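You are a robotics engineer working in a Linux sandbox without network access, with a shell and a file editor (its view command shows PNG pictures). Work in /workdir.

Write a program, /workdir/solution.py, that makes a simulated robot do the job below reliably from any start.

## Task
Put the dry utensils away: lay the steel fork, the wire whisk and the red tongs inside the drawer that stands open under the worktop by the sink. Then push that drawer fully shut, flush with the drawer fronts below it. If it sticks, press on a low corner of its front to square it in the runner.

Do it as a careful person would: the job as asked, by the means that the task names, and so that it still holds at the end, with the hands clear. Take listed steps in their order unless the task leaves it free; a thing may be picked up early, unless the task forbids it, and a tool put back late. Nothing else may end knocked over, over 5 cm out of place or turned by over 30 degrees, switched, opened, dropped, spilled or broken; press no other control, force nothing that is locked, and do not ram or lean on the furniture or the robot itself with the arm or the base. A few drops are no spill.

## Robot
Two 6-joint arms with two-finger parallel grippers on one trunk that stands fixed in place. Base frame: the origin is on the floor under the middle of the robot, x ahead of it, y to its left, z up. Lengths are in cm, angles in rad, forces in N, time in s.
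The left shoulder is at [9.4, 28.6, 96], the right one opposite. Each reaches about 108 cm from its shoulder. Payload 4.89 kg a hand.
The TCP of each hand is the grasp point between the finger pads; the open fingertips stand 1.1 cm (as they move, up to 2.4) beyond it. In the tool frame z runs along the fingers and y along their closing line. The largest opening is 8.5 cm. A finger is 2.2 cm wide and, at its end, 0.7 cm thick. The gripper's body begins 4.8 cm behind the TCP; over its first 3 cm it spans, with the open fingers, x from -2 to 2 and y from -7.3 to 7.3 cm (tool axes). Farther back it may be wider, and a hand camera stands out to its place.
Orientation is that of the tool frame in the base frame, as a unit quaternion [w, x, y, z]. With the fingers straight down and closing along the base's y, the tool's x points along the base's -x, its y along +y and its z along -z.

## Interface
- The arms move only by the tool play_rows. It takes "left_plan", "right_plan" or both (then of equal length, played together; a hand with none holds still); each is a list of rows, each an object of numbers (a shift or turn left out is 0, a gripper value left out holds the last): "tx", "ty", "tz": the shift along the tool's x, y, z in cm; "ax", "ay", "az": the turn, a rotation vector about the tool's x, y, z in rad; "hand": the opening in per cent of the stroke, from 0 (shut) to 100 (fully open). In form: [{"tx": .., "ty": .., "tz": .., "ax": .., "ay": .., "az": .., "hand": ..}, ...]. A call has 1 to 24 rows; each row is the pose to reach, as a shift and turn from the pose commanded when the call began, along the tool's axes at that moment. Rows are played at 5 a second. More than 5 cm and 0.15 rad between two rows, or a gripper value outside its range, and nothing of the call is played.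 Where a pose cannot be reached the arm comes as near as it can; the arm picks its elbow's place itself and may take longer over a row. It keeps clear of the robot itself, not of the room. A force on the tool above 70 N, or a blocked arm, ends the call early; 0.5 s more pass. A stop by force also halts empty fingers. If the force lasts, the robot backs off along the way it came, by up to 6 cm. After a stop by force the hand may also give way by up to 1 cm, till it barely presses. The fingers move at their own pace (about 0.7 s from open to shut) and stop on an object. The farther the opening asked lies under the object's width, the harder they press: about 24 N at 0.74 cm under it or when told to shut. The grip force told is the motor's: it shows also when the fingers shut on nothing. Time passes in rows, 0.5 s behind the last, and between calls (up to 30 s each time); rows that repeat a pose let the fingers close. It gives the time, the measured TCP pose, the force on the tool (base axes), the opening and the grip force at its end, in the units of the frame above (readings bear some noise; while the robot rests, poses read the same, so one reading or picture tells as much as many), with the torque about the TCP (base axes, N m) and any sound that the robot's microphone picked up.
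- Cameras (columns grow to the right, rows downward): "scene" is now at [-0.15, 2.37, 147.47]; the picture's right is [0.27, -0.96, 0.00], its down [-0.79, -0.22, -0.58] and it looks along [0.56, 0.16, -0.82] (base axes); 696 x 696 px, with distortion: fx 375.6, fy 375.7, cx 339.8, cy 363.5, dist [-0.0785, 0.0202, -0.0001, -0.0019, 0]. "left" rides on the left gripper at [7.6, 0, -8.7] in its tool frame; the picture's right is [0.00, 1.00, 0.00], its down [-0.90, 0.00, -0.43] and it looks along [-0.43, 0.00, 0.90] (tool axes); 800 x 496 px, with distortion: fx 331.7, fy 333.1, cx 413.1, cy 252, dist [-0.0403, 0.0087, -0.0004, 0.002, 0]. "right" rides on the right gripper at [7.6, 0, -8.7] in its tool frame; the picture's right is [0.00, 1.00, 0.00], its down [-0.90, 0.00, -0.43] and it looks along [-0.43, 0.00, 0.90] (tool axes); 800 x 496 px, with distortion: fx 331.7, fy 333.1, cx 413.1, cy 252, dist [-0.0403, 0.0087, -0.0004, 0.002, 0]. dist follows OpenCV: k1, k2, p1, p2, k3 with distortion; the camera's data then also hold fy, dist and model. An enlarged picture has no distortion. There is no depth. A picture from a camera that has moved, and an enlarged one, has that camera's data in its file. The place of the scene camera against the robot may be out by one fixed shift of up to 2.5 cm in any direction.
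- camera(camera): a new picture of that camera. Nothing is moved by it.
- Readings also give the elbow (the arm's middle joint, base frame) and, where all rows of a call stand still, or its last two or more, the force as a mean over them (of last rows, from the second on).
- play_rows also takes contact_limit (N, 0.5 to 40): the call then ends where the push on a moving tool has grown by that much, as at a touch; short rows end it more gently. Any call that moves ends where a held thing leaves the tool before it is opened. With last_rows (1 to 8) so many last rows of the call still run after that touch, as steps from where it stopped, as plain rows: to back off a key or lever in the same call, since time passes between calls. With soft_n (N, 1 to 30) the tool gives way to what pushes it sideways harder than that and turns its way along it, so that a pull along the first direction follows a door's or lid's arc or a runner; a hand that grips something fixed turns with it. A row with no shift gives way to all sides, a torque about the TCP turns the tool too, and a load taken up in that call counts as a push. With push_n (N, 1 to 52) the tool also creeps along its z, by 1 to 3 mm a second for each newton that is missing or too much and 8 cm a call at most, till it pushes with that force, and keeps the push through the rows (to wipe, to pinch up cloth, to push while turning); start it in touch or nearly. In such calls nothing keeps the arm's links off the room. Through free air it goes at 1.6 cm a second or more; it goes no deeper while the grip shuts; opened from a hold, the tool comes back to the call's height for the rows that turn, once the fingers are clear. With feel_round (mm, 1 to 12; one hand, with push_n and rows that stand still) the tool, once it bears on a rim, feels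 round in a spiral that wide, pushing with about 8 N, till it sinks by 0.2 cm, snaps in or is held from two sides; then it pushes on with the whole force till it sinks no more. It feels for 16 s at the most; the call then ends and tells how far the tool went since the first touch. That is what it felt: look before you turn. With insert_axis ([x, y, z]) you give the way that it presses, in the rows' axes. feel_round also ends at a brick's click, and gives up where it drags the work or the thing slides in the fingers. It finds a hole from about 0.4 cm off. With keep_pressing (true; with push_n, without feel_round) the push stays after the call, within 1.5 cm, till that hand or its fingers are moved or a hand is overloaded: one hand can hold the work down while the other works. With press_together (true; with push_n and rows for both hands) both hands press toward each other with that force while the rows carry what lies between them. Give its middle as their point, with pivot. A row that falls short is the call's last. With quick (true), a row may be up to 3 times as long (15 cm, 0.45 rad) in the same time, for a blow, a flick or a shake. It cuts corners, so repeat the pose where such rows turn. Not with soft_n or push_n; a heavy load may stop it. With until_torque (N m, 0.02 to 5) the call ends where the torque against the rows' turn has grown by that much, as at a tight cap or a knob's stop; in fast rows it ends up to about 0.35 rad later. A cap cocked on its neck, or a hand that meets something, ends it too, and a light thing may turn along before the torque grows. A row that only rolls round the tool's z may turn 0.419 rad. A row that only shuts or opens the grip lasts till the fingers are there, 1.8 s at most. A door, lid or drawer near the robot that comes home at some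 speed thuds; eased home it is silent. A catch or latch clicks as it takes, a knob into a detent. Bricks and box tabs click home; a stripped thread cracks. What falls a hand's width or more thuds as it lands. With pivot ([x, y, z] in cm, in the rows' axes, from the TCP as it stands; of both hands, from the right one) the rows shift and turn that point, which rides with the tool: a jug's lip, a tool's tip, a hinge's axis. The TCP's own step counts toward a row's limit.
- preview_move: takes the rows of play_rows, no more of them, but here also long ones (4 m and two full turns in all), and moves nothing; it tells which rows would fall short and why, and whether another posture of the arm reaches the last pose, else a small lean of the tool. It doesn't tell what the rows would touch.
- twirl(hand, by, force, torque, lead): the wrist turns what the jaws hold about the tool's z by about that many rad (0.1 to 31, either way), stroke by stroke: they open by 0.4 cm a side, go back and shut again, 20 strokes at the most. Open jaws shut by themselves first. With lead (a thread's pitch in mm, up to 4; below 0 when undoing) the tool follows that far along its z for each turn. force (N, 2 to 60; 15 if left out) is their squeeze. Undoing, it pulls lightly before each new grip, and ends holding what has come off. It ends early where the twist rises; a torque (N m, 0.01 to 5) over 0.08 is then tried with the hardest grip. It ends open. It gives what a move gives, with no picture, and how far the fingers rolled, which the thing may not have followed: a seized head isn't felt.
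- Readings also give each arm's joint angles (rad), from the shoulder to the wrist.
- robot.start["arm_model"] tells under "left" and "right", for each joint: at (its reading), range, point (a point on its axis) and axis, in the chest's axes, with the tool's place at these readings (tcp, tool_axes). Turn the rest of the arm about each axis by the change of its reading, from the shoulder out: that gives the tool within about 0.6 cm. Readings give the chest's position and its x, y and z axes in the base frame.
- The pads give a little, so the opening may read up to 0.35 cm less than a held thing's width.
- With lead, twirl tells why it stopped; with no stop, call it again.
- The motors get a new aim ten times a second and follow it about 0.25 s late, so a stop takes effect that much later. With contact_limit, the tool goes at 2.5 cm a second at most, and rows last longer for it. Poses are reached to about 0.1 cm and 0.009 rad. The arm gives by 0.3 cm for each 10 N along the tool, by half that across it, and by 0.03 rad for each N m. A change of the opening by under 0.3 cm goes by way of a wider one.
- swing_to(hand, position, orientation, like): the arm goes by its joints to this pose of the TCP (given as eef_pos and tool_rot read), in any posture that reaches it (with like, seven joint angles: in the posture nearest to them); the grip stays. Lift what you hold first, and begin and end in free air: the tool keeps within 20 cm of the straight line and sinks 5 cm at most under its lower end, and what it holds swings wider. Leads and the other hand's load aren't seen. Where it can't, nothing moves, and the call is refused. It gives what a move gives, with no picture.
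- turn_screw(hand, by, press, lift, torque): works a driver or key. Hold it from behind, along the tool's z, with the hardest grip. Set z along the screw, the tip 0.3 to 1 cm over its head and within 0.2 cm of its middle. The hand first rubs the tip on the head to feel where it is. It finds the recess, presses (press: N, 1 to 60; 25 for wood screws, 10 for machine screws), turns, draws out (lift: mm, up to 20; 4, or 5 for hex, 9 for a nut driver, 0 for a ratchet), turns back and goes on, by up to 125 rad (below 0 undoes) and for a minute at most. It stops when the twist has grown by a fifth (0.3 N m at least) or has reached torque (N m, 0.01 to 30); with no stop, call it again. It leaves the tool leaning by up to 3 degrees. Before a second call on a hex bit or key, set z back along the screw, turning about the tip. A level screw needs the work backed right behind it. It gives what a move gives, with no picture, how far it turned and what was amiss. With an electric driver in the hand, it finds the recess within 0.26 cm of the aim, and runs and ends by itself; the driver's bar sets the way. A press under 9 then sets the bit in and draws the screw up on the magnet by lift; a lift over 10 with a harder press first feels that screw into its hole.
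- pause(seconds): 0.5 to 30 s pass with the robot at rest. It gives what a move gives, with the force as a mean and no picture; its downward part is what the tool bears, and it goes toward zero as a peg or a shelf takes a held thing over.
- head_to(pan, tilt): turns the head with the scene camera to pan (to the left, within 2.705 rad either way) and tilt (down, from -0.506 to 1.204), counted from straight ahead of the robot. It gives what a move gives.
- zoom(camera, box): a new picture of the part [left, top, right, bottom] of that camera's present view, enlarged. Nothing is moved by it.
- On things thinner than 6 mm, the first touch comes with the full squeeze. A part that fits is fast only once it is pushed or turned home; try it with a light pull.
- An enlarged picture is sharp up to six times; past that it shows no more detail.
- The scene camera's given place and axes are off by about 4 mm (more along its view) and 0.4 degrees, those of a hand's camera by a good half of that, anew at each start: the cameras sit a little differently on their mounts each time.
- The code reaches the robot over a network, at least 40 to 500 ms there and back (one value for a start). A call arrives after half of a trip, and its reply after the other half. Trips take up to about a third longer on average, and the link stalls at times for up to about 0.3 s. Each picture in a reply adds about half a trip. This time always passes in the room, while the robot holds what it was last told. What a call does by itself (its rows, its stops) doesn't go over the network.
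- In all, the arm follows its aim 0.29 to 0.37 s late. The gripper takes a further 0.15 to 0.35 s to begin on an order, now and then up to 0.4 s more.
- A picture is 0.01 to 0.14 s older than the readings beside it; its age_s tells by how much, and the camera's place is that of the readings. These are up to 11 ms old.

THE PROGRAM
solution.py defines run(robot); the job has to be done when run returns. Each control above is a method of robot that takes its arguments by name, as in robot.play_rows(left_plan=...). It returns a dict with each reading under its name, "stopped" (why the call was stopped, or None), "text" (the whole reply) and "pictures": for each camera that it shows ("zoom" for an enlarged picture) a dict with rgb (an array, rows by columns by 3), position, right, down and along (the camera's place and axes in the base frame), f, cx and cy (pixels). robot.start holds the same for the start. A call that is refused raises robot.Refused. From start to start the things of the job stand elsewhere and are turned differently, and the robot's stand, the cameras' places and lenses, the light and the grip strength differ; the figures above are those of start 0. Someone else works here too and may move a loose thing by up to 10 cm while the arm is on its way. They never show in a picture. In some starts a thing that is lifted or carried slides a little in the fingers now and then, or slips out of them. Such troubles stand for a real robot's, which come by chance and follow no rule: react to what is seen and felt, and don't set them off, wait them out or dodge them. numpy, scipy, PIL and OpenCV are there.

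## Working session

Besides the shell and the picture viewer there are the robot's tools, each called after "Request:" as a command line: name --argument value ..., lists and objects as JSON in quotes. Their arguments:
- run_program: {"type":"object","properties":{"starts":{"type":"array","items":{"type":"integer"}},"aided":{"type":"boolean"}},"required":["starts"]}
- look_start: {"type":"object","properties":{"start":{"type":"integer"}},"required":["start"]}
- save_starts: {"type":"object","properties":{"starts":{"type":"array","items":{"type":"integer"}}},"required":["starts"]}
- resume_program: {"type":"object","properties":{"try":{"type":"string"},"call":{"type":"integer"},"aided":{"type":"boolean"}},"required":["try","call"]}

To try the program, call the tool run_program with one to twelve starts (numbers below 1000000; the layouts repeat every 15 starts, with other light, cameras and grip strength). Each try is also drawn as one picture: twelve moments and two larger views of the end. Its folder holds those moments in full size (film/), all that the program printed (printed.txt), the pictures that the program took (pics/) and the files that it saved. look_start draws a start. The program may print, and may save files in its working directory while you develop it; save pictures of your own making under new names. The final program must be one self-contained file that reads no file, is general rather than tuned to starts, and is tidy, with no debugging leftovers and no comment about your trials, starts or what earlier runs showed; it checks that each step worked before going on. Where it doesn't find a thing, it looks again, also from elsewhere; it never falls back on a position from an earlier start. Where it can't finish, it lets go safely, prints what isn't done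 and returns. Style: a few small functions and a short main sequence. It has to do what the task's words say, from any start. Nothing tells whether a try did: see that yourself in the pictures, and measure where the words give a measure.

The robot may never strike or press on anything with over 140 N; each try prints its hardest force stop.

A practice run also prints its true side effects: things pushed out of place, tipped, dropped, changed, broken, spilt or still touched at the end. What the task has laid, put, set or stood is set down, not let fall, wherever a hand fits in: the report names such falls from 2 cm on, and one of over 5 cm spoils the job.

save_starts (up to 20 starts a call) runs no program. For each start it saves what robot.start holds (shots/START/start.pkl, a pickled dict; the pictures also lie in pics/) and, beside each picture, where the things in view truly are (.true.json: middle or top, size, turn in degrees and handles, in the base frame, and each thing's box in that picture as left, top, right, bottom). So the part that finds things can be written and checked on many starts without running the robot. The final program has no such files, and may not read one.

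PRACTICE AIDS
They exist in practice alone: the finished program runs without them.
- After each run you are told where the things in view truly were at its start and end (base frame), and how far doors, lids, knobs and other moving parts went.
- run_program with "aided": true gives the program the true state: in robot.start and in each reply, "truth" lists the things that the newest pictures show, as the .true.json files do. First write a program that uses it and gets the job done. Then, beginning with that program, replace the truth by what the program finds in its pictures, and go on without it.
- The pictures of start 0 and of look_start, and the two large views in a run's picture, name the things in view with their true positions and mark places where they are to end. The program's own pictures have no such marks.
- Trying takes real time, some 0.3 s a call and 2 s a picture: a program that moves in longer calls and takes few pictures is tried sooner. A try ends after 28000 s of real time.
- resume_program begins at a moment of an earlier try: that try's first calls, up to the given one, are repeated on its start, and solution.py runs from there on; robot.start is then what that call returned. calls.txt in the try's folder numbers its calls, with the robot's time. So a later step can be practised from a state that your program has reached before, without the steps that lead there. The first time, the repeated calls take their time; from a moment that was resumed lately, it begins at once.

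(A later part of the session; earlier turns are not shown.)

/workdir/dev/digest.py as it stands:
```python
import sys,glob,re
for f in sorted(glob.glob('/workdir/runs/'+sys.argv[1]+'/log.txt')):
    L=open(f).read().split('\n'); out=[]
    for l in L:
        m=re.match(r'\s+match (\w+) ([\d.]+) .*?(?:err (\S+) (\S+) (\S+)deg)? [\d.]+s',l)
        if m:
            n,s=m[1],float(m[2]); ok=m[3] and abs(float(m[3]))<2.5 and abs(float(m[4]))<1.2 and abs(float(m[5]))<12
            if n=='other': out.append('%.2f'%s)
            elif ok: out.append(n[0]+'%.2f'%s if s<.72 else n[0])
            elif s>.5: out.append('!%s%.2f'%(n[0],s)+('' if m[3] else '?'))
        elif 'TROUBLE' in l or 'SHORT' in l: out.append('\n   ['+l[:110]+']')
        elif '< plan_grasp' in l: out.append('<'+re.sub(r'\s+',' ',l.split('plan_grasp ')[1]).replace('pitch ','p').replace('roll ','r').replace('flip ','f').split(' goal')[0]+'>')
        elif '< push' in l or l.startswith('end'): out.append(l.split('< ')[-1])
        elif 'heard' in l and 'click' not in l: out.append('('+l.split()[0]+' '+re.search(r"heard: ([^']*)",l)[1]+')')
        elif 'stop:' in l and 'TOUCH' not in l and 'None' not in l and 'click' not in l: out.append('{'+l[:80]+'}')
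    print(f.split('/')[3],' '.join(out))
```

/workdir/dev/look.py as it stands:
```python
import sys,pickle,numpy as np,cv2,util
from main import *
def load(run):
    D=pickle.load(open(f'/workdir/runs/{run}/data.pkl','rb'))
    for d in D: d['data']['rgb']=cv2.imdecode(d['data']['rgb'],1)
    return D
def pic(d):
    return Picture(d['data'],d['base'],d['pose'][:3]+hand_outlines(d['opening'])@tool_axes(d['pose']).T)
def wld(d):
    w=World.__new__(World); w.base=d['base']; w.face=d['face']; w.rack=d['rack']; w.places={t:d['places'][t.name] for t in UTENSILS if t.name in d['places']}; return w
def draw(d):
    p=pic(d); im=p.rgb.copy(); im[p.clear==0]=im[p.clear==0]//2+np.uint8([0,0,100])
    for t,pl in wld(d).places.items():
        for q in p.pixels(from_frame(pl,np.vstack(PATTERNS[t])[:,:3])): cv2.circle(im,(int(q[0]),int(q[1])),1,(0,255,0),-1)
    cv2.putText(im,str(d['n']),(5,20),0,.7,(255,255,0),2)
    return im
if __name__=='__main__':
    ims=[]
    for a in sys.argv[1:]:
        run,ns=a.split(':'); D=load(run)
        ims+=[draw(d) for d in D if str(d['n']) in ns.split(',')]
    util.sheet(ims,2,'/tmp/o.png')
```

Request:
run_program --starts '[129,144,120,121,122,123,124,125,126,128,131,133]' --aided true

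```text
start 129: the program ran to its end; ended at 207 s after 105 calls; force stops 0; side effects: none; picture: runs/021_start129/film.png
truly, at the start (base frame, cm): fork middle [71.1, 35.1, 92.1], turned 128.0 degrees; top sink drawer inside top [80.4, -2.8, 76.8], turned -45.0 degrees; whisk middle [87.1, -5.8, 93.7], turned -55.0 degrees; tongs middle [65.8, 23.9, 92.5], turned 159.0 degrees; top sink drawer middle [75.7, -7.5, 78.7], slid to 30.0 (shut 0.0, open 47.5); sponge middle [79.2, 48.1, 92.6]
truly, at the end (base frame, cm): fork middle [82.9, 19.5, 77.8], turned 90.0 degrees; whisk middle [96.9, 1.8, 79.4], turned -46.0 degrees; tongs middle [97.2, 6.5, 78.2], turned 135.0 degrees; top sink drawer middle [96.9, 13.8, 78.7], slid to -0.0 (shut 0.0, open 47.5); second sink drawer middle [96.9, 13.8, 64.1], slid to -0.0 (shut 0.0, open 47.5)
truly, parts that move: top sink drawer slides from 0 (shut) to 475 (open) mm: 300 at the start, -0 to 300 on the way, -0 at the end; second sink drawer slides from 0 (shut) to 475 (open) mm: 0 at the start, 0 to 0 on the way, -0 at the end; third sink drawer slides from 0 (shut) to 475 (open) mm: 0 at the start, 0 to 0 on the way, 0 at the end
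Looking again, because the fork has moved between the fingers.
The drawer is shut.

start 144: the program ran to its end; ended at 193 s after 90 calls; force stops 0; side effects: none; picture: runs/021_start144/film.png
truly, at the start (base frame, cm): fork middle [71.1, 35.1, 92.1], turned 128.0 degrees; top sink drawer inside top [80.4, -2.8, 76.8], turned -45.0 degrees; whisk middle [87.1, -5.8, 93.7], turned -55.0 degrees; tongs middle [65.8, 23.9, 92.5], turned 159.0 degrees; top sink drawer middle [75.7, -7.5, 78.7], slid to 30.0 (shut 0.0, open 47.5); sponge middle [79.2, 48.1, 92.6]; dish brush middle [95.4, 46.0, 93.0], turned 25.0 degrees; washing-up liquid middle [90.5, 62.3, 102.2], turned -45.0 degrees; dish rack middle [111.0, 16.3, 97.3], turned -45.0 degrees
truly, at the end (base frame, cm): fork middle [82.6, 18.6, 77.8], turned 90.0 degrees; whisk middle [96.4, 1.7, 79.4], turned -47.0 degrees; tongs middle [97.0, 6.1, 78.2], turned 134.0 degrees; top sink drawer middle [96.9, 13.8, 78.7], slid to -0.0 (shut 0.0, open 47.5); second sink drawer middle [96.9, 13.8, 64.1], slid to -0.0 (shut 0.0, open 47.5)
truly, parts that move: top sink drawer slides from 0 (shut) to 475 (open) mm: 300 at the start, -0 to 300 on the way, -0 at the end; second sink drawer slides from 0 (shut) to 475 (open) mm: 0 at the start, 0 to 0 on the way, -0 at the end; third sink drawer slides from 0 (shut) to 475 (open) mm: 0 at the start, 0 to 0 on the way, 0 at the end
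The drawer is shut.

start 120: the program ran to its end; ended at 385 s after 192 calls; force stops 0; side effects: none; picture: runs/021_start120/film.png
truly, at the start (base frame, cm): fork middle [55.6, 54.2, 92.1], turned 126.0 degrees; top sink drawer inside top [59.2, 18.4, 76.8], turned -45.0 degrees; whisk middle [64.2, 22.6, 93.7], turned 173.0 degrees; tongs middle [41.7, 39.7, 92.5], turned -33.0 degrees; top sink drawer middle [54.5, 13.7, 78.7], slid to 30.0 (shut 0.0, open 47.5); sponge middle [58.0, 69.3, 92.6]; dish rack middle [89.8, 37.5, 97.3], turned -45.0 degrees; dish brush middle [74.2, 67.2, 93.0], turned 25.0 degrees
truly, at the end (base frame, cm): fork middle [61.4, 39.6, 77.8], turned 90.0 degrees; whisk middle [75.4, 22.3, 79.4], turned 136.0 degrees; tongs middle [79.4, 27.9, 78.2], turned -45.0 degrees; top sink drawer middle [75.7, 34.9, 78.7], slid to -0.0 (shut 0.0, open 47.5); second sink drawer middle [75.7, 34.9, 64.1], slid to -0.0 (shut 0.0, open 47.5)
truly, parts that move: top sink drawer slides from 0 (shut) to 475 (open) mm: 300 at the start, -0 to 300 on the way, -0 at the end; second sink drawer slides from 0 (shut) to 475 (open) mm: 0 at the start, 0 to 0 on the way, -0 at the end; third sink drawer slides from 0 (shut) to 475 (open) mm: 0 at the start, 0 to 0 on the way, 0 at the end
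Looking again, because the fork slipped out.
Looking again, because the fork slipped out.
Looking again, because the fork slipped out.
Looking again, because the tongs has moved between the fingers.
The drawer is shut.

start 121: the program ran to its end; ended at 220 s after 100 calls; force stops 0; side effects: none; picture: runs/021_start121/film.png
truly, at the start (base frame, cm): fork middle [72.1, 32.1, 92.1], turned 130.0 degrees; top sink drawer inside top [80.4, -2.8, 76.8], turned -45.0 degrees; whisk middle [88.6, 0.8, 93.7], turned 138.0 degrees; tongs middle [59.0, 25.9, 92.5], turned 123.0 degrees; top sink drawer middle [75.7, -7.5, 78.7], slid to 30.0 (shut 0.0, open 47.5)
truly, at the end (base frame, cm): whisk middle [97.2, 2.8, 79.3], turned 138.0 degrees; tongs middle [98.1, 7.2, 78.2], turned 135.0 degrees; top sink drawer middle [96.9, 13.8, 78.7], slid to -0.0 (shut 0.0, open 47.5); second sink drawer middle [96.9, 13.8, 64.1], slid to -0.0 (shut 0.0, open 47.5)
truly, parts that move: top sink drawer slides from 0 (shut) to 475 (open) mm: 300 at the start, 0 to 300 on the way, -0 at the end; second sink drawer slides from 0 (shut) to 475 (open) mm: 0 at the start, 0 to 0 on the way, -0 at the end; third sink drawer slides from 0 (shut) to 475 (open) mm: 0 at the start, 0 to 0 on the way, 0 at the end
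The drawer is shut.

start 122: the program ran to its end; ended at 224 s after 99 calls; force stops 0; side effects: none; picture: runs/021_start122/film.png
truly, at the start (base frame, cm): fork middle [77.4, 28.1, 92.1], turned -42.0 degrees; top sink drawer inside top [80.4, -2.8, 76.8], turned -45.0 degrees; whisk middle [94.5, -8.9, 93.7], turned -67.0 degrees; tongs middle [67.0, 28.6, 92.5], turned 129.0 degrees; top sink drawer middle [75.7, -7.5, 78.7], slid to 30.0 (shut 0.0, open 47.5); tap lever middle [71.1, 82.5, 98.2], turned to 0.0 degrees (shut 0.0, open 40.0); sponge middle [79.2, 48.1, 92.6]
truly, at the end (base frame, cm): whisk middle [96.7, 2.5, 79.2], turned -50.0 degrees; tongs middle [100.7, 4.0, 78.2], turned 135.0 degrees; top sink drawer middle [96.9, 13.8, 78.7], slid to -0.0 (shut 0.0, open 47.5); second sink drawer middle [96.9, 13.8, 64.1], slid to -0.0 (shut 0.0, open 47.5)
truly, parts that move: top sink drawer slides from 0 (shut) to 475 (open) mm: 300 at the start, -0 to 300 on the way, -0 at the end; tap lever turns from 0 (shut) to 40 (open) degrees: 0 at the start, 0 to 0 on the way, 0 at the end; second sink drawer slides from 0 (shut) to 475 (open) mm: 0 at the start, 0 to 0 on the way, -0 at the end; third sink drawer slides from 0 (shut) to 475 (open) mm: 0 at the start, 0 to 0 on the way, 0 at the end
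The drawer is shut.

start 123: the program ran to its end; ended at 204 s after 92 calls; force stops 0; side effects: none; picture: runs/021_start123/film.png
truly, at the start (base frame, cm): fork middle [86.5, -4.9, 92.1], turned 70.0 degrees; top sink drawer inside top [64.9, -28.9, 76.8], turned -90.0 degrees; whisk middle [72.7, -41.7, 93.7], turned -71.0 degrees; tongs middle [76.2, -1.0, 92.5], turned 90.0 degrees; top sink drawer middle [58.3, -28.9, 78.7], slid to 30.0 (shut 0.0, open 47.5)
truly, at the end (base frame, cm): fork middle [82.2, -15.0, 77.8], turned 44.0 degrees; whisk middle [79.8, -37.4, 79.4], turned -92.0 degrees; tongs middle [83.1, -34.4, 78.2], turned 90.0 degrees; top sink drawer middle [88.3, -28.9, 78.7], slid to -0.0 (shut 0.0, open 47.5); second sink drawer middle [88.3, -28.9, 64.1], slid to -0.0 (shut 0.0, open 47.5)
truly, parts that move: top sink drawer slides from 0 (shut) to 475 (open) mm: 300 at the start, -0 to 300 on the way, -0 at the end; second sink drawer slides from 0 (shut) to 475 (open) mm: 0 at the start, 0 to 0 on the way, -0 at the end; third sink drawer slides from 0 (shut) to 475 (open) mm: 0 at the start, 0 to 0 on the way, 0 at the end
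The drawer is shut.

start 124: the program ran to its end; ended at 197 s after 88 calls; force stops 0; side effects: none; picture: runs/021_start124/film.png
truly, at the start (base frame, cm): fork middle [60.2, 53.7, 92.1], turned -53.0 degrees; top sink drawer inside top [59.2, 18.4, 76.8], turned -45.0 degrees; whisk middle [69.2, 17.3, 93.7], turned 119.0 degrees; tongs middle [47.6, 37.8, 92.5], turned 104.0 degrees; top sink drawer middle [54.5, 13.7, 78.7], slid to 30.0 (shut 0.0, open 47.5); sponge middle [58.0, 69.3, 92.6]
truly, at the end (base frame, cm): fork middle [61.4, 40.6, 77.8], turned -89.0 degrees; whisk middle [75.4, 23.2, 79.4], turned 136.0 degrees; tongs middle [76.7, 27.9, 78.2], turned 135.0 degrees; top sink drawer middle [75.7, 34.9, 78.7], slid to -0.0 (shut 0.0, open 47.5); second sink drawer middle [75.7, 34.9, 64.1], slid to -0.0 (shut 0.0, open 47.5)
truly, parts that move: top sink drawer slides from 0 (shut) to 475 (open) mm: 300 at the start, 0 to 300 on the way, -0 at the end; second sink drawer slides from 0 (shut) to 475 (open) mm: 0 at the start, 0 to 0 on the way, -0 at the end; third sink drawer slides from 0 (shut) to 475 (open) mm: 0 at the start, 0 to 0 on the way, 0 at the end
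The drawer is shut.

start 125: the program ran to its end; ended at 195 s after 94 calls; force stops 0; side effects: none; picture: runs/021_start125/film.png
truly, at the start (base frame, cm): fork middle [81.9, 1.3, 92.1], turned 85.0 degrees; top sink drawer inside top [59.9, -23.9, 76.8], turned -90.0 degrees; whisk middle [63.6, -30.4, 93.7], turned -101.0 degrees; tongs middle [69.0, 10.9, 92.7], turned 82.0 degrees; top sink drawer middle [53.2, -23.9, 78.7], slid to 30.0 (shut 0.0, open 47.5)
truly, at the end (base frame, cm): fork middle [76.3, -10.7, 77.8], turned 45.0 degrees; whisk middle [74.5, -32.8, 79.4], turned -91.0 degrees; tongs middle [78.0, -29.6, 78.2], turned 90.0 degrees; top sink drawer middle [83.2, -23.9, 78.7], slid to -0.0 (shut 0.0, open 47.5); second sink drawer middle [83.2, -23.9, 64.1], slid to -0.0 (shut 0.0, open 47.5)
truly, parts that move: top sink drawer slides from 0 (shut) to 475 (open) mm: 300 at the start, -0 to 300 on the way, -0 at the end; second sink drawer slides from 0 (shut) to 475 (open) mm: 0 at the start, 0 to 0 on the way, -0 at the end; third sink drawer slides from 0 (shut) to 475 (open) mm: 0 at the start, 0 to 0 on the way, 0 at the end
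The drawer is shut.

start 126: the program ran to its end; ended at 277 s after 132 calls; force stops 0; side effects: none; picture: runs/021_start126/film.png
truly, at the start (base frame, cm): fork middle [88.8, 2.2, 92.1], turned 98.0 degrees; top sink drawer inside top [69.9, -23.9, 76.8], turned -90.0 degrees; whisk middle [73.5, -31.6, 93.7], turned -75.0 degrees; tongs middle [74.8, 11.7, 92.7], turned -114.0 degrees; top sink drawer middle [63.2, -23.9, 78.7], slid to 30.0 (shut 0.0, open 47.5)
truly, at the end (base frame, cm): fork middle [87.4, -10.2, 77.8], turned 135.0 degrees; whisk middle [85.0, -32.1, 79.4], turned -91.0 degrees; tongs middle [92.4, -33.2, 78.2], turned -90.0 degrees; top sink drawer middle [93.2, -23.9, 78.7], slid to -0.0 (shut 0.0, open 47.5); second sink drawer middle [93.2, -23.9, 64.1], slid to -0.0 (shut 0.0, open 47.5)
truly, parts that move: top sink drawer slides from 0 (shut) to 475 (open) mm: 300 at the start, 0 to 300 on the way, -0 at the end; second sink drawer slides from 0 (shut) to 475 (open) mm: 0 at the start, 0 to 0 on the way, -0 at the end; third sink drawer slides from 0 (shut) to 475 (open) mm: 0 at the start, 0 to 0 on the way, 0 at the end
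Looking again, because the fork is not seen where it lay.
Looking again, because the right hand was held up: stopped in row 7 (right hand): the held thing left the tool; the commanded pose is now the measured one.
The drawer is shut.

start 128: the program ran to its end; ended at 248 s after 104 calls; force stops 0; side effects: none; picture: runs/021_start128/film.png
truly, at the start (base frame, cm): fork middle [82.0, 3.0, 92.1], turned -90.0 degrees; top sink drawer inside top [59.9, -23.9, 76.8], turned -90.0 degrees; whisk middle [73.1, -35.4, 93.7], turned -94.0 degrees; tongs middle [73.7, 4.4, 92.5], turned 94.0 degrees; top sink drawer middle [53.3, -23.9, 78.7], slid to 30.0 (shut 0.0, open 47.5)
truly, at the end (base frame, cm): fork middle [77.2, -9.8, 77.8], turned -135.0 degrees; whisk middle [74.4, -31.8, 79.4], turned -93.0 degrees; tongs middle [78.6, -28.7, 78.2], turned 92.0 degrees; top sink drawer middle [83.3, -23.9, 78.7], slid to -0.0 (shut 0.0, open 47.5); second sink drawer middle [83.3, -23.9, 64.1], slid to -0.0 (shut 0.0, open 47.5)
truly, parts that move: top sink drawer slides from 0 (shut) to 475 (open) mm: 300 at the start, 0 to 300 on the way, -0 at the end; second sink drawer slides from 0 (shut) to 475 (open) mm: 0 at the start, 0 to 0 on the way, -0 at the end; third sink drawer slides from 0 (shut) to 475 (open) mm: 0 at the start, 0 to 0 on the way, 0 at the end
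The drawer is shut.

start 131: the program ran to its end; ended at 188 s after 91 calls; force stops 0; side effects: none; picture: runs/021_start131/film.png
truly, at the start (base frame, cm): fork middle [51.9, 48.1, 92.1], turned -56.0 degrees; top sink drawer inside top [59.2, 11.3, 76.8], turned -45.0 degrees; whisk middle [68.9, 12.7, 93.7], turned -66.0 degrees; tongs middle [46.4, 31.6, 92.3], turned -13.0 degrees; top sink drawer middle [54.5, 6.6, 78.7], slid to 30.0 (shut 0.0, open 47.5); sponge middle [58.0, 62.2, 92.6]; dish brush middle [74.2, 60.1, 93.0], turned 25.0 degrees; washing-up liquid middle [69.3, 76.4, 102.2], turned -45.0 degrees; dish rack middle [89.8, 30.4, 97.3], turned -45.0 degrees
truly, at the end (base frame, cm): fork middle [61.4, 32.8, 77.8], turned -90.0 degrees; whisk middle [75.4, 15.5, 79.4], turned -47.0 degrees; tongs middle [76.5, 19.7, 78.2], turned 135.0 degrees; top sink drawer middle [75.7, 27.9, 78.7], slid to -0.0 (shut 0.0, open 47.5); second sink drawer middle [75.7, 27.9, 64.1], slid to -0.0 (shut 0.0, open 47.5)
truly, parts that move: top sink drawer slides from 0 (shut) to 475 (open) mm: 300 at the start, -0 to 300 on the way, -0 at the end; second sink drawer slides from 0 (shut) to 475 (open) mm: 0 at the start, 0 to 0 on the way, -0 at the end; third sink drawer slides from 0 (shut) to 475 (open) mm: 0 at the start, 0 to 0 on the way, 0 at the end
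The drawer is shut.

start 133: the program ran to its end; ended at 205 s after 91 calls; force stops 0; side effects: none; picture: runs/021_start133/film.png
truly, at the start (base frame, cm): fork middle [85.0, 3.1, 92.1], turned 98.0 degrees; top sink drawer inside top [59.9, -23.9, 76.8], turned -90.0 degrees; whisk middle [72.2, -33.1, 93.7], turned 88.0 degrees; tongs middle [71.4, -0.5, 92.5], turned 101.0 degrees; top sink drawer middle [53.3, -23.9, 78.7], slid to 30.0 (shut 0.0, open 47.5)
truly, at the end (base frame, cm): fork middle [76.3, -11.0, 77.8], turned 45.0 degrees; whisk middle [74.9, -32.2, 79.4], turned 91.0 degrees; tongs middle [81.7, -32.0, 78.2], turned -90.0 degrees; top sink drawer middle [83.3, -23.9, 78.7], slid to -0.0 (shut 0.0, open 47.5); second sink drawer middle [83.3, -23.9, 64.1], slid to -0.0 (shut 0.0, open 47.5)
truly, parts that move: top sink drawer slides from 0 (shut) to 475 (open) mm: 300 at the start, 0 to 300 on the way, -0 at the end; second sink drawer slides from 0 (shut) to 475 (open) mm: 0 at the start, 0 to 0 on the way, -0 at the end
The drawer is shut.
```

```bash
cd /workdir; cp dev/main.py solution.py; cd dev; python3 digest.py '021*'
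```

```text
021_start120 0.74 0.97 0.99 w t0.59 f t0.46 t0.60 t0.63 <left at -1.3 f0 p0 r0 o3.2> f f f 
   [37 < lay TROUBLE the fork slipped out] f <left at -1.3 f3 p0 r0 o2.0> f f f 
   [54 < lay TROUBLE the fork slipped out] f <left at -1.3 f0 p0 r0 o3.2> f f <left at -1.3 f3 p0 r0 o3.2> f0.71 <left at -1.3 f3 p12 r0 o3.2> f f f 
   [81 < lay TROUBLE the fork slipped out] f <left at -1.3 f0 p12 r0 o3.2> f f f f <left at -4.0 f3 p0 r0 o5.2> w w w w <left at -1.0 f0 p12 r0 o7.0> t t !t1.05 
   [135 < take TROUBLE the tongs has moved between the fingers] t0.59 t0.50 w f t0.59 t0.62 w f <left at -1.0 f3 p0 r0 o5.8> t t t t push 0.01 end 192 385.2
021_start121 0.75 0.80 0.96 w t f t0.57 <left at -1.3 f3 p0 r0 o3.2> f f f f <right at -4.0 f3 p0 r-25 o5.2> w w w w <left at -1.0 f3 p12 r0 o7.0> t t t t push 0.00 end 100 220.2
021_start122 0.71 0.90 0.93 w t !w0.55 f <left at -1.3 f0 p0 r0 o3.2> f f f f <right at -4.0 f3 p0 r18 o5.2> w w w w <left at -1.0 f3 p25 r0 o7.0> t t t t push -0.00 end 99 223.7
021_start123 0.80 0.96 0.98 w t f0.70 f <right at -1.3 f3 p-12 r0 o3.2> f f f f <right at -4.0 f0 p0 r0 o5.2> w w w w <right at -1.0 f3 p0 r0 o7.0> t t t t push -0.00 end 92 204.1
021_start124 0.84 0.94 0.99 w t f <left at -1.3 f3 p0 r0 o3.2> f f f f <left at -4.0 f0 p0 r0 o5.2> w w w w <left at -1.0 f0 p0 r0 o7.0> t t t t push 0.00 end 88 196.6
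021_start125 0.88 0.97 0.97 w t f <right at -1.3 f3 p-12 r0 o3.2> f f f f <right at -4.0 f0 p0 r0 o5.2> w w w w <left at -1.0 f3 p0 r0 o7.0> t t t t push -0.02 end 94 194.8
021_start126 0.76 0.98 0.96 w t f <left at -1.3 f0 p25 r0 o3.2> f f0.54 f <right at -1.3 f3 p-12 r-18 o3.2> f f f {44 t=98   stop: row 7 (right hand): the held thing left the tool [] [array([-13.} 
   [44 < lay TROUBLE the right hand was held up: stopped in row 7 (right hand): the held thing left the tool; the ] f <right at -1.3 f3 p0 r0 o3.2> f f f f <right at -4.0 f0 p0 r0 o5.2> w0.71 w w w <right at -1.0 f0 p12 r0 o7.0> t0.71 t t t push 0.00 end 132 277.0
021_start128 0.84 0.98 0.95 w t f <left at -1.3 f3 p-12 r0 o3.2> f f f f <right at -4.0 f3 p0 r18 o5.2> w w w w <left at -1.0 f3 p0 r0 o7.0> t t <left at -1.0 f3 p12 r0 o7.0> t t t t push 0.01 end 104 247.5
021_start129 0.84 0.92 0.94 w t f <left at -1.3 f0 p0 r0 o3.2> f f f 
   [22 < take TROUBLE the fork has moved between the fingers] f <left at -1.3 f0 p0 r0 o3.2> f f f f <left at -4.0 f3 p-12 r0 o5.2> w w w w <left at -1.0 f0 p12 r0 o7.0> t t t t push -0.02 end 105 206.7
021_start131 0.84 0.96 0.97 w t f <left at -1.3 f3 p0 r0 o3.2> f f f f <left at -4.0 f0 p0 r0 o5.2> w w w w <left at -1.0 f0 p0 r0 o7.0> t t t t push -0.00 end 91 187.5
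021_start133 0.86 0.86 0.95 w t f <left at -1.3 f0 p25 r0 o3.2> f f f f <right at -4.0 f0 p0 r-6 o5.2> w w w w <right at -1.0 f0 p0 r0 o7.0> t t t t push 0.00 end 91 204.5
021_start144 0.77 0.93 0.97 w t f <left at -1.3 f0 p0 r0 o3.2> f f f f <left at -4.0 f3 p-12 r0 o5.2> w w w w <left at -1.0 f0 p12 r0 o7.0> t t t t push -0.01 end 90 192.6
```

```bash
cd /workdir/dev; export OMP_NUM_THREADS=1; cut -c1-170 ../runs/021_start120/log.txt | sed -n '12,32p'; grep -n -E "TROUBLE|stop:|< take|plan_grasp l|plan_grasp r" ../runs/021_start120/log.txt | cut -c1-170; grep -E "zoom|tongs" ../runs/021_start120/log.txt | tail -32 | cut -c1-130
```

```text
    match other 0.99 [  7.9  36.1 103.2] 0  0.1s
8 > survey
10 t=15 zoom left eye [  6.1   4.1 134.2]
    match tongs 0.15 [-14.8  -1.9  91. ] -73 true [-27.4   2.7  92.5] err 11.3 -7.2 -86deg 0.4s
    match whisk 0.81 [ 0.2  7.8 91. ] -143 true [ 0.3  8.  93.7] err 0.2 0.1 -1deg 1.2s
    match fork 0.25 [ 2.2  7.5 91. ] 43 true [-28.2  24.2  92.1] err -32.5 11.8 -129deg 0.6s
12 t=21 zoom left eye [-28.8   7.4 149. ]
    match tongs 0.59 [-27.4   2.2  91. ] 11 true [-27.4   2.7  92.5] err -0.1 -0.5 -1deg 0.5s
    match fork 0.90 [-27.9  23.7  91. ] 172 true [-28.2  24.2  92.1] err -0.4 0.5 1deg 0.6s
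14 t=25 zoom left eye [-10.5  13.6 135. ]
    match tongs 0.46 [-27.    2.5  91. ] 11 true [-27.4   2.7  92.5] err 0.3 -0.3 -1deg 0.4s
17 t=31 zoom right eye [ -0.9 -10.4 120.6]
    match tongs 0.05 [-25.7 -23.4  76.8] -180 true [-27.4   2.7  92.5] err -3.8 -25.9 168deg 0.4s
20 t=36 zoom left eye [-10.3   6.8 136.9]
    match tongs 0.13 [-15.5  -2.4  91. ] -79 true [-27.4   2.7  92.5] err 10.6 -7.5 -91deg 0.3s
22 t=40 zoom left eye [-38.6   4.7 147.6]
    match tongs 0.60 [-27.5   2.2  91. ] 11 true [-27.4   2.7  92.5] err -0.2 -0.5 -1deg 0.5s
24 t=42 zoom left eye [-30.1   4.6 141. ]
    match tongs 0.63 [-27.9   2.2  91. ] 11 true [-27.4   2.7  92.5] err -0.6 -0.4 -1deg 0.5s
26 t=46 zoom left eye [-14.9 -20.5 117. ]
    match tongs 0.05 [-25.7 -23.4  76.8] -180 true [-27.4   2.7  92.5] err -3.8 -25.9 168deg 0.2s
35:26 < plan_grasp left at -1.3 flip 0 pitch 0 roll 0 o3.2 goal [-14.  -12.   76.8 135. ]
41:33 t=62   stop: row 10 (left hand): TOUCH [] [array([-27. ,  24.1,  93.3,   0. ,   0. ,   3. ])]
44:36 < take [0.87, 8.53]
46:37 < lay TROUBLE the fork slipped out
56:43 < plan_grasp left at -1.3 flip 3 pitch 0 roll 0 o2.0 goal [-14.  -12.   76.8 135. ]
62:50 t=94   stop: row 10 (left hand): TOUCH [] [array([-26.4,  23.8,  93.4,  -0. ,   0. ,  -0.2])]
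65:53 < take [0.86, 8.53]
67:54 < lay TROUBLE the fork slipped out
77:60 < plan_grasp left at -1.3 flip 0 pitch 0 roll 0 o3.2 goal [-14.  -12.   76.8 135. ]
83:66 < plan_grasp left at -1.3 flip 3 pitch 0 roll 0 o3.2 goal [-14.  -12.   76.8 135. ]
87:70 < plan_grasp left at -1.3 flip 3 pitch 12 roll 0 o3.2 goal [-14.  -12.   76.8 135. ]
93:77 t=149   stop: row 10 (left hand): TOUCH [] [array([-17.6,  22.1,  93.5,  -0. ,  -0.2,  -0.2])]
96:80 < take [0.85, 8.53]
98:81 < lay TROUBLE the fork slipped out
106:86 < plan_grasp left at -1.3 flip 0 pitch 12 roll 0 o3.2 goal [-14.  -12.   76.8 135. ]
112:93 t=176   stop: row 10 (left hand): TOUCH [] [array([-16.4,  20.9,  93.5,  -0.1,  -0.2,   2.9])]
115:96 < take [0.82, 8.53]
117:101 t=197   stop: row 11 (left hand): TOUCH [] [array([-13.3, -12.6,  79.6,  -0.1,  -0.1,   2.4])]
122:106 < plan_grasp left at -4.0 flip 3 pitch 0 roll 0 o5.2 goal [  8.  -14.   76.8 180. ]
128:113 t=216   stop: row 11 (left hand): TOUCH [] [array([ 3.3, 10.3, 93.1, -0. ,  0. ,  0.7])]
131:116 < take [2.0, 8.53]
133:121 t=235   stop: row 9 (left hand): TOUCH [] [array([ 12.1, -14. ,  79.8,   0. ,   0. ,   0. ])]
138:126 < plan_grasp left at -1.0 flip 0 pitch 12 roll 0 o7.0 goal [ 8.  -9.  76.8  0. ]
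144:133 t=260   stop: row 11 (left hand): TOUCH [] [array([-29.2,   2.2,  92.8,  -0. ,   0.2,   0.2])]
147:135 < take TROUBLE the tongs has moved between the fingers
173:155 < plan_grasp left at -1.0 flip 3 pitch 0 roll 0 o5.8 goal [ 8.  -9.  76.8  0. ]
179:162 t=315   stop: row 11 (left hand): TOUCH [] [array([-28.3,   2.4,  92.9,  -0. ,  -0. ,   3.3])]
182:165 < take [1.21, 8.53]
184:170 t=335   stop: row 9 (left hand): TOUCH [] [array([ 7. , -9. , 80.4,  0. , -0. ,  3.1])]
185:171 t=336   stop: row 2 (left hand): TOUCH [] [array([ 7. , -9. , 80.4,  0. , -0. ,  3.1])]
192:184 t=372   stop: row 13 (left hand): TOUCH ['heard: click'] [array([-13. ,   1.6,  81.2,   1.1,   0. ,   1.6])]
194:186 t=376   stop: row 14 (left hand): TOUCH [] [array([-13. ,   1.6,  81.1,   1.1,  -0. ,   1.6])]
197:189 t=382   stop: row 14 (left hand): TOUCH [] [array([-13. ,   1.6,  72. ,   1.1,   0. ,   1.6])]
    match tongs 0.05 [-25.7 -23.4  76.8] -180 true [-27.4   2.7  92.5] err -3.8 -25.9 168deg 0.2s
41 t=73 zoom left eye [  6.    4.2 134.3]
43 t=77 zoom left eye [-28.9   7.4 148.9]
58 t=106 zoom left eye [  5.5   4.1 134.5]
60 t=109 zoom left eye [-28.9   7.3 149.1]
86 t=162 zoom left eye [  5.9   4.5 134.5]
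126 > plan_grasp tongs
    match tongs 0.90 [-28.2   2.5  91. ] 11 true [-27.4   2.7  92.5] err -0.8 -0.1 -1deg 0.1s
    match tongs 1.02 [-28.2   2.5  91. ] 12 true [-27.4   2.7  92.5] err -0.8 -0.1 -0deg 0.1s
    match tongs 1.05 [-24.   4.  91.] 12 true [-27.4   2.7  92.5] err 3.6 0.6 0deg 0.1s
135 < take TROUBLE the tongs has moved between the fingers
139 t=267 zoom left eye [  6.1   3.9 134. ]
    match tongs 0.15 [-14.8  -1.9  91. ] -73 true [-27.4   2.7  92.5] err 11.3 -7.1 -86deg 0.3s
141 t=271 zoom left eye [-29.    7.5 149. ]
    match tongs 0.59 [-27.4   2.2  91. ] 11 true [-27.4   2.7  92.5] err -0.1 -0.5 -1deg 0.4s
143 t=274 zoom left eye [-10.3  13.5 134.8]
    match tongs 0.50 [-27.    2.5  91. ] 11 true [-27.4   2.7  92.5] err 0.3 -0.3 -1deg 0.5s
146 t=279 zoom right eye [ -0.6 -10.4 120.9]
    match tongs 0.05 [-25.6 -17.9  76.8] 23 true [-27.4   2.7  92.5] err -2.6 -20.5 11deg 0.3s
149 t=287 zoom left eye [-10.1   6.8 136.9]
    match tongs 0.13 [-15.5  -2.4  91. ] -79 true [-27.4   2.7  92.5] err 10.5 -7.4 -91deg 0.4s
151 t=290 zoom left eye [-38.9   4.5 147.6]
    match tongs 0.59 [-27.4   2.2  91. ] 11 true [-27.4   2.7  92.5] err -0.1 -0.5 -1deg 0.6s
153 t=293 zoom left eye [-30.2   4.9 140.8]
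    match tongs 0.62 [-27.8   2.2  91. ] 11 true [-27.4   2.7  92.5] err -0.5 -0.4 -1deg 0.6s
155 t=297 zoom left eye [-14.4 -20.6 117. ]
    match tongs 0.05 [-25.7 -23.4  76.8] -180 true [-27.4   2.7  92.5] err -3.8 -25.9 168deg 0.3s
155 > plan_grasp tongs
    match tongs 0.99 [-27.2   2.9  91. ] 11 true [-27.4   2.7  92.5] err 0.2 0.2 -1deg 0.1s
    match tongs 1.03 [-27.5   2.7  91. ] 11 true [-27.4   2.7  92.5] err -0.1 0.1 -1deg 0.1s
    match tongs 1.05 [-27.9   2.8  91. ] 13 true [-27.4   2.7  92.5] err -0.4 0.2 1deg 0.1s
    match tongs 0.86 [ 7.1 -9.  76.8] 0 true [ 7.3 -9.1 78.2] err -0.3 0.1 0deg 0.1s
```

```bash
cd /workdir/dev; export OMP_NUM_THREADS=1; python3 look.py 021_start120:12,24,135,133; for r in ../runs/0{1,2}*_start{0,15,30,60,75,90,105,120}; do [ -f $r/log.txt ] && echo $r $(grep "match tongs" $r/log.txt | head -4 | awk '{print $3}'); done 2>/dev/null
```

```text
../runs/010_start30
../runs/011_start30 0.14 0.78 0.71 0.74
../runs/012_start30 0.14 0.82
../runs/017_start60 0.15 0.72 0.43 0.05
../runs/018_start75 0.15 0.86 0.92 0.99
../runs/019_start90 0.13 0.92 0.91 1.01
../runs/020_start105 0.14 0.66 0.65 0.05
../runs/021_start120 0.15 0.59 0.46 0.05
```

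View /tmp/o.png

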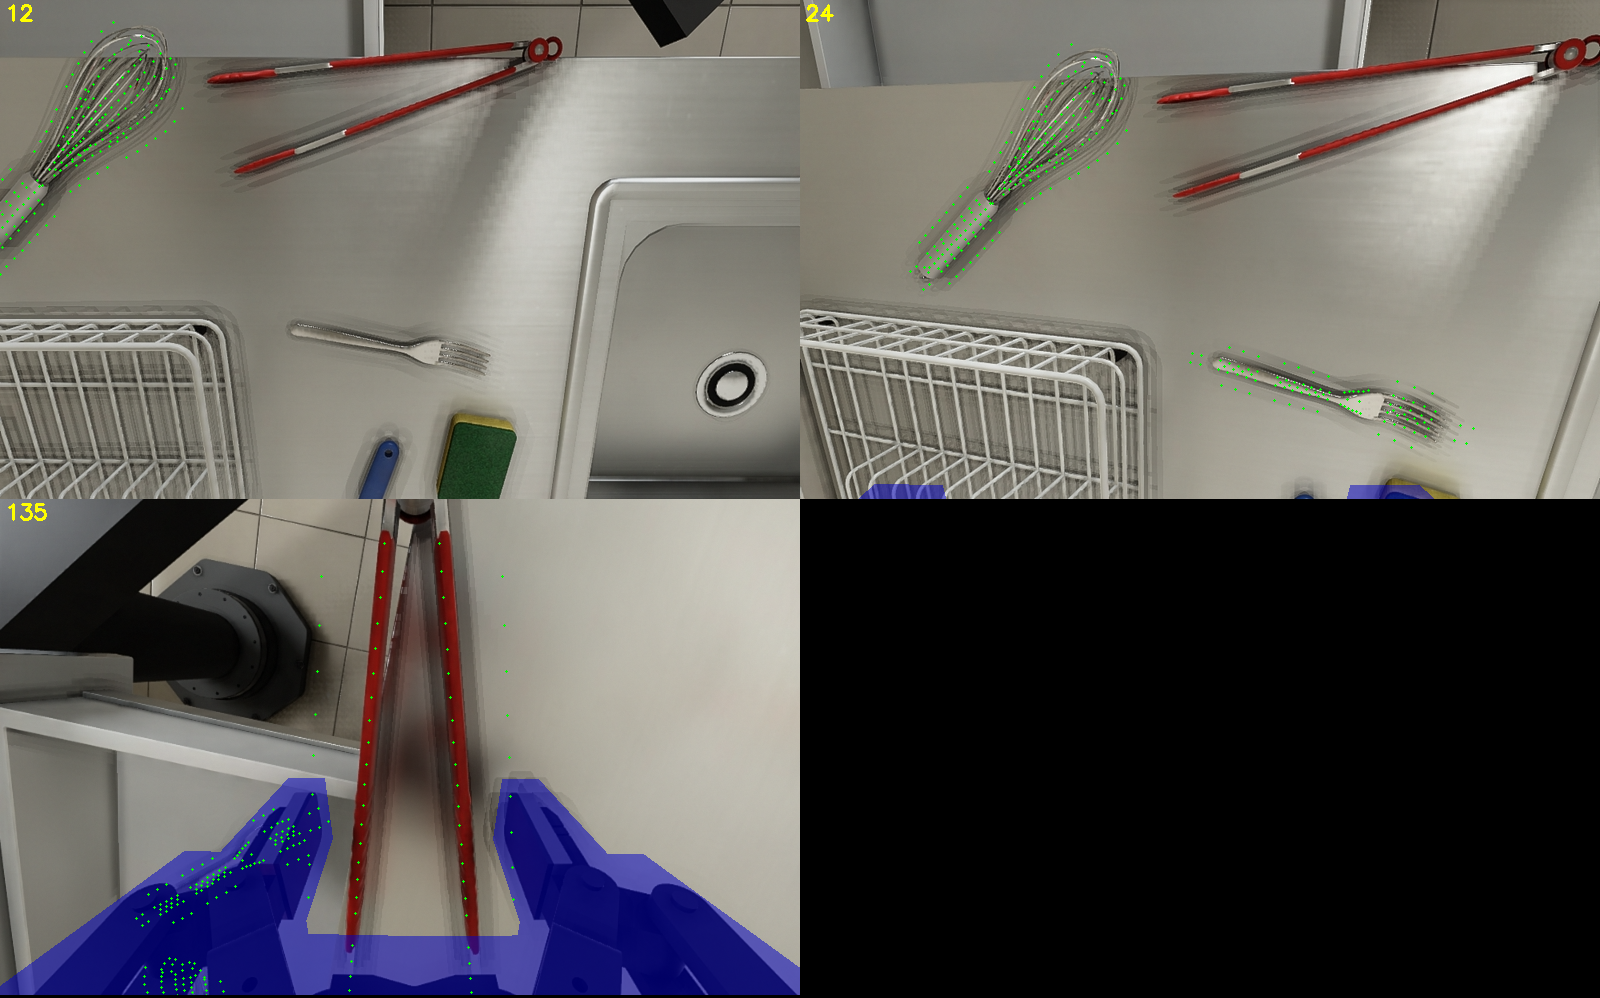

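```bash
cd /workdir/dev; cat ev3.py; cat ev2.py; ls ../runs/*/data.pkl | wc -l; du -sh ../runs; df -h /workdir | tail -1
```

```text
"""survey pictures of logged runs: score at the true place against the best score elsewhere"""
import sys,pickle,glob,os,importlib; import look,sim2,numpy as np,cv2
from multiprocessing import Pool
cv2.setNumThreads(1)
np.set_printoptions(suppress=True,linewidth=200,precision=2)
M=importlib.import_module(sys.argv[1]); globals().update({k:v for k,v in vars(M).items() if not k.startswith('__')})
def items(run):
    out=[]
    for d in look.load(run)[2:]:
        if 'dist' in d['data'] and np.any(d['data']['dist']): continue
        if d['face'] is None or d['rack'] is None: continue
        P=Picture(d['data'],d['base'],d['pose'][:3]+hand_outlines(d['opening'])@tool_axes(d['pose']).T); H,W=P.clear.shape; best=None
        for a in [(-INNER,INNER,d['face']+3,3,FLOOR),(-18,30,-2,26,WORKTOP),(-54,-4,-2,38,WORKTOP),(-38,14,-2,30,WORKTOP)]:
            px=P.pixels(np.array([[x,y,a[4]] for x in a[:2] for y in a[2:4]],float)); e=abs((px.min(0)+px.max(0))/2-[W/2,H/2]).sum()+min(abs(np.ptp(px,axis=0)/[W,H]-.9))*300
            if best is None or e<best[0]: best=(e,a)
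        a=best[1]; w=World.__new__(World); w.base,w.face,w.rack=d['base'],d['face'],d['rack']
        w.places={t:sim2.true_place(d['truth'][t.name],w.base) for t in UTENSILS if t.name in d['truth']}
        for th in (FORK,WHISK):
            L=layer_for(w,P,th,a[4]); s,q=L.match(PATTERNS[th],a); pl=w.places.get(th); ok=False; ts=None; piled=False
            if pl is not None and pl[2]==a[4]:
                e=into_frame(pl,q[:3]); ok=abs(e[0])<3 and abs(e[1])<1.5 and abs(wrap(q[3]-pl[3]))<.25
                ends=from_frame(pl,th.line([th.profile[0][0],th.profile[-1][0]],0)); px=P.pixels(ends)
                if (px>0).all() and (px<[W,H]).all() and a[0]<pl[0]<a[1] and a[2]<pl[1]<a[3]:
                    ts=s if ok else L.match(PATTERNS[th],(pl[0]-1.5,pl[0]+1.6,pl[1]-1.5,pl[1]+1.6),(pl[3]-.12,pl[3]+.13))[0]
                piled=any(gap_to_balls(th.balls(pl),o.balls(p))<0 for o,p in w.places.items() if o is not th)
                near=np.linalg.norm(e[:2])<6 and abs(wrap(q[3]-pl[3]))<.3
            else: near=False
            out.append(dict(run=run,n=d['n'],th=th.name,ts=ts,bad=None if ok or near else s,q=q,piled=piled,z=a[4]))
    return out
if __name__=='__main__':
    runs=[os.path.basename(os.path.dirname(f)) for g in sys.argv[2:] for f in sorted(glob.glob('/workdir/runs/'+g+'/data.pkl'))]
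    with Pool(2) as p: R=sum(p.map(items,runs,chunksize=1),[])
    pickle.dump(R,open('R3_%s.pkl'%sys.argv[1],'wb'))
    for th in ('fork','whisk'):
        q=[r for r in R if r['th']==th]
        t=[r['ts'] for r in q if r['ts'] and not r['piled']]; b=sorted([r for r in q if r['bad']],key=lambda r:-r['bad'])
        print(th,'true',len(t),np.percentile(t,[0,5,25,50]),'bad',len(b),np.percentile([r['bad'] for r in b],[50,90,100]))
        print('  piled',' '.join('%s:%d %.2f'%(r['run'][-3:],r['n'],r['ts']) for r in q if r['ts'] and r['piled']))
        print('  worst',' '.join('%s:%d %.2f %s'%(r['run'][:3]+r['run'][-3:],r['n'],r['bad'],(r['q'][[0,1,3]]*[1,1,57.3]).round().astype(int)) for r in b[:6]))
import sys,pickle,glob,collections,os; import main; from main import *; import data,look,sim2
from multiprocessing import Pool
cv2.setNumThreads(1)
np.set_printoptions(suppress=True,linewidth=200,precision=2)
CAM=np.array([[0,1,0],[-.903,0,-.43],[-.43,0,.903]]).T
def old_items():
    for f,tag in pickle.load(open('idx.pkl','rb')):
        if tag.split()[0] in ('hover13','hover5','laid'): yield f,tag
def old(f):
    p=data.load(f); base=np.array(p['base']); P=Picture(p,base); A=P.axes@CAM.T; tcp=P.eye-A@[7.6,0,-8.7]
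    return dict(data=p,base=base,face=-26.,rack=np.array([8.1,36.4,91,0]),truth=p['all'],pose=pose_from(tcp,A),opening=p['width'],places={})
def score(d,th,tag,key):
    w=look.wld(d); P=look.pic(d)
    w.places={t:sim2.true_place(d['truth'][t.name],w.base) for t in UTENSILS if t.name in d['truth']}
    if th not in w.places: return None
    pl=w.places[th]; x,y,z,h=pl
    L=Layer(P,z,th is not TONGS,lambda p:w.in_sight(p,P.eye,th)); pat=L.shown(PATTERNS[th],pl)
    s,q=L.match(pat,(x-12,x+12,y-12,y+12),(h-.8,h+.8))
    xs,ys,hs=np.arange(x-12,x+12,.4),np.arange(y-12,y+12,.4),np.arange(h-.8,h+.8,.06)
    S=L.scores(pat,xs,ys,hs); H,Y,X=np.meshgrid(hs,ys,xs,indexing='ij'); loc=into_frame(pl,np.stack([X,Y,X*0+z],-1))
    far=(abs(loc[...,0])>3)|(abs(loc[...,1])>1.5)|(abs(H-h)>.25)
    return dict(tag=tag,th=th.name,key=key,s=s,bad=S[far].max(),n=len(pat),err=np.array([*into_frame(pl,q[:3])[:2],np.degrees(wrap(q[3]-h))]))
def one(a):
    f,tag=a; th={t.name:t for t in UTENSILS}[tag.split()[1]]
    return [score(old(f),th,tag.split()[0],f)]
def new(run):
    out=[]
    for d in look.load(run):
        if 'dist' not in d['data'] or not d['truth']: continue
        for th in UTENSILS:
            if th.name not in d['truth']: continue
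            pl=sim2.true_place(d['truth'][th.name],d['base']); v=pl[:3]+th.grips[0]*level(pl[3])-d['pose'][:3]
            A=tool_axes(d['pose']); t=v@A
            if np.hypot(*t[:2])<3.5: out.append(score(d,th,'laid' if pl[2]<80 else 'hover13' if t[2]>12 else 'hover5' if t[2]>5 else 'grasp',(run,d['n'])))
    return out
def report(R):
    for th in ('fork','whisk','tongs'):
        for tag in ('hover13','hover5','grasp','laid'):
            q=[x for x in R if x and x['th']==th and x['tag']==tag]
            if not q: continue
            e=np.array([x['err'] for x in q])
            print(th,tag,len(q),'s',np.percentile([x['s'] for x in q],[0,10,50]),'bad',np.percentile([x['bad'] for x in q],[50,90,100]),'parts',sorted({x['n'] for x in q}),'errmax',abs(e).max(0),'mean',e.mean(0))
if __name__=='__main__':
    runs=[os.path.basename(os.path.dirname(f)) for f in sorted(glob.glob('/workdir/runs/'+sys.argv[1]+'/data.pkl'))]
    with Pool(2) as pool: R=sum((pool.map(one,list(old_items())) if len(sys.argv)>2 else [])+pool.map(new,runs),[])
    pickle.dump(R,open('R2.pkl','wb')); report(R)
69
2.2G	../runs
/dev/vda        252G  3.7G   78G   5% /
```

```bash
cd /workdir/dev; export OMP_NUM_THREADS=1 OPENBLAS_NUM_THREADS=1; sed -i 's/for th in (FORK,WHISK):/for th in UTENSILS:/; s/for th in (.fork.,.whisk.):/for th in ("fork","whisk","tongs"):/' ev3.py
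sed 's/shown = (at_height(WORKTOP)\[..., 1\] > 0.3) \& (points\[..., 0\] < WORKTOP_END)/shown = ((abs(at_height(WORKTOP)[..., 1]) > 0.4) | (but is TONGS)) \& (points[..., 0] < WORKTOP_END)/' main.py > vband.py
sed 's/shown = (at_height(WORKTOP)\[..., 1\] > 0.3) \& (points\[..., 0\] < WORKTOP_END)/shown = points[..., 0] < WORKTOP_END/' main.py > vnone.py
diff main.py vband.py; diff main.py vnone.py; time python3 ev3.py main '021*' '020_start108' '020_start114' | grep -v piled; python3 ev3.py vband '021*' '020_start108' '020_start114' | grep -v piled
```

```text
406c406
<             shown = (at_height(WORKTOP)[..., 1] > 0.3) & (points[..., 0] < WORKTOP_END)
---
>             shown = ((abs(at_height(WORKTOP)[..., 1]) > 0.4) | (but is TONGS)) & (points[..., 0] < WORKTOP_END)
406c406
<             shown = (at_height(WORKTOP)[..., 1] > 0.3) & (points[..., 0] < WORKTOP_END)
---
>             shown = points[..., 0] < WORKTOP_END
fork true 32 [0.41 0.47 0.8  0.89] bad 59 [0.35 0.48 0.6 ]
  worst 020108:99 0.60 [-24  -3  82] 020108:153 0.58 [-24  -3  82] 020108:163 0.54 [-11 -13   1] 020108:103 0.53 [ -48   37 -112] 020108:149 0.53 [ -48   37 -111] 020108:105 0.50 [-33  16 177]
whisk true 36 [0.71 0.73 0.81 0.89] bad 56 [0.42 0.48 0.5 ]
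  worst 021122:15 0.50 [-32  19 -13] 020114:13 0.50 [-47  23 -93] 020114:28 0.49 [-47  23 -93] 021121:13 0.49 [-47  22 -93] 021124:12 0.49 [-46  22 -93] 021122:13 0.48 [-32  19 -12]
tongs true 34 [0.58 0.59 0.79 1.01] bad 51 [0.12 0.3  0.38]
  worst 020108:101 0.38 [-19  14 154] 021124:10 0.36 [-19   6 -46] 021133:10 0.35 [-19  16  24] 020108:91 0.35 [-18  14 153] 021129:10 0.30 [-19  16  23] 021144:10 0.30 [-18  16  23]
fork true 32 [0.41 0.47 0.8  0.89] bad 59 [0.37 0.5  0.6 ]
  worst 020108:99 0.60 [-24  -3  82] 020108:153 0.58 [-24  -3  82] 020108:163 0.54 [-11 -13   1] 021120:151 0.53 [ -26    0 -167] 020108:103 0.53 [ -48   37 -112] 020108:149 0.53 [ -48   37 -111]
whisk true 36 [0.71 0.78 0.86 0.89] bad 56 [0.42 0.48 0.5 ]
  worst 021122:15 0.50 [-32  19 -13] 020114:13 0.50 [-47  23 -93] 020114:28 0.49 [-47  23 -93] 021121:13 0.49 [-47  22 -93] 021124:12 0.49 [-46  22 -93] 021122:13 0.48 [-32  19 -12]
tongs true 34 [0.75 0.93 0.98 1.03] bad 51 [0.12 0.3  0.38]
  worst 020108:101 0.38 [-19  14 154] 021133:10 0.35 [-19  16  24] 020108:91 0.35 [-18  14 153] 021124:10 0.34 [-19   6 -46] 021129:10 0.30 [-19  16  23] 021144:10 0.30 [-18  16  23]
real	2m25.947s
user	3m46.969s
sys	0m0.454s
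```

```bash
cd /workdir/dev; export OMP_NUM_THREADS=1 OPENBLAS_NUM_THREADS=1; python3 ev3.py vnone '021*' '020_start108' '020_start114' | grep -v piled
```

```text
fork true 32 [0.41 0.47 0.8  0.89] bad 59 [0.38 0.53 0.6 ]
  worst 020108:99 0.60 [-24  -3  82] 020108:153 0.58 [-24  -3  82] 020108:163 0.54 [-11 -13   1] 021126:55 0.53 [-31   0 178] 020108:103 0.53 [ -48   37 -112] 020108:149 0.53 [ -48   37 -111]
whisk true 36 [0.71 0.78 0.86 0.89] bad 56 [0.42 0.48 0.5 ]
  worst 021122:15 0.50 [-32  19 -13] 020114:13 0.50 [-47  23 -93] 020114:28 0.49 [-47  23 -93] 021121:13 0.49 [-47  22 -93] 021124:12 0.49 [-46  22 -93] 021122:13 0.48 [-32  19 -12]
tongs true 34 [0.75 0.93 0.98 1.03] bad 51 [0.12 0.3  0.38]
  worst 020108:101 0.38 [-19  14 154] 021133:10 0.35 [-19  16  24] 020108:91 0.35 [-18  14 153] 021124:10 0.34 [-19   6 -46] 021129:10 0.30 [-19  16  23] 021144:10 0.30 [-18  16  23]
```

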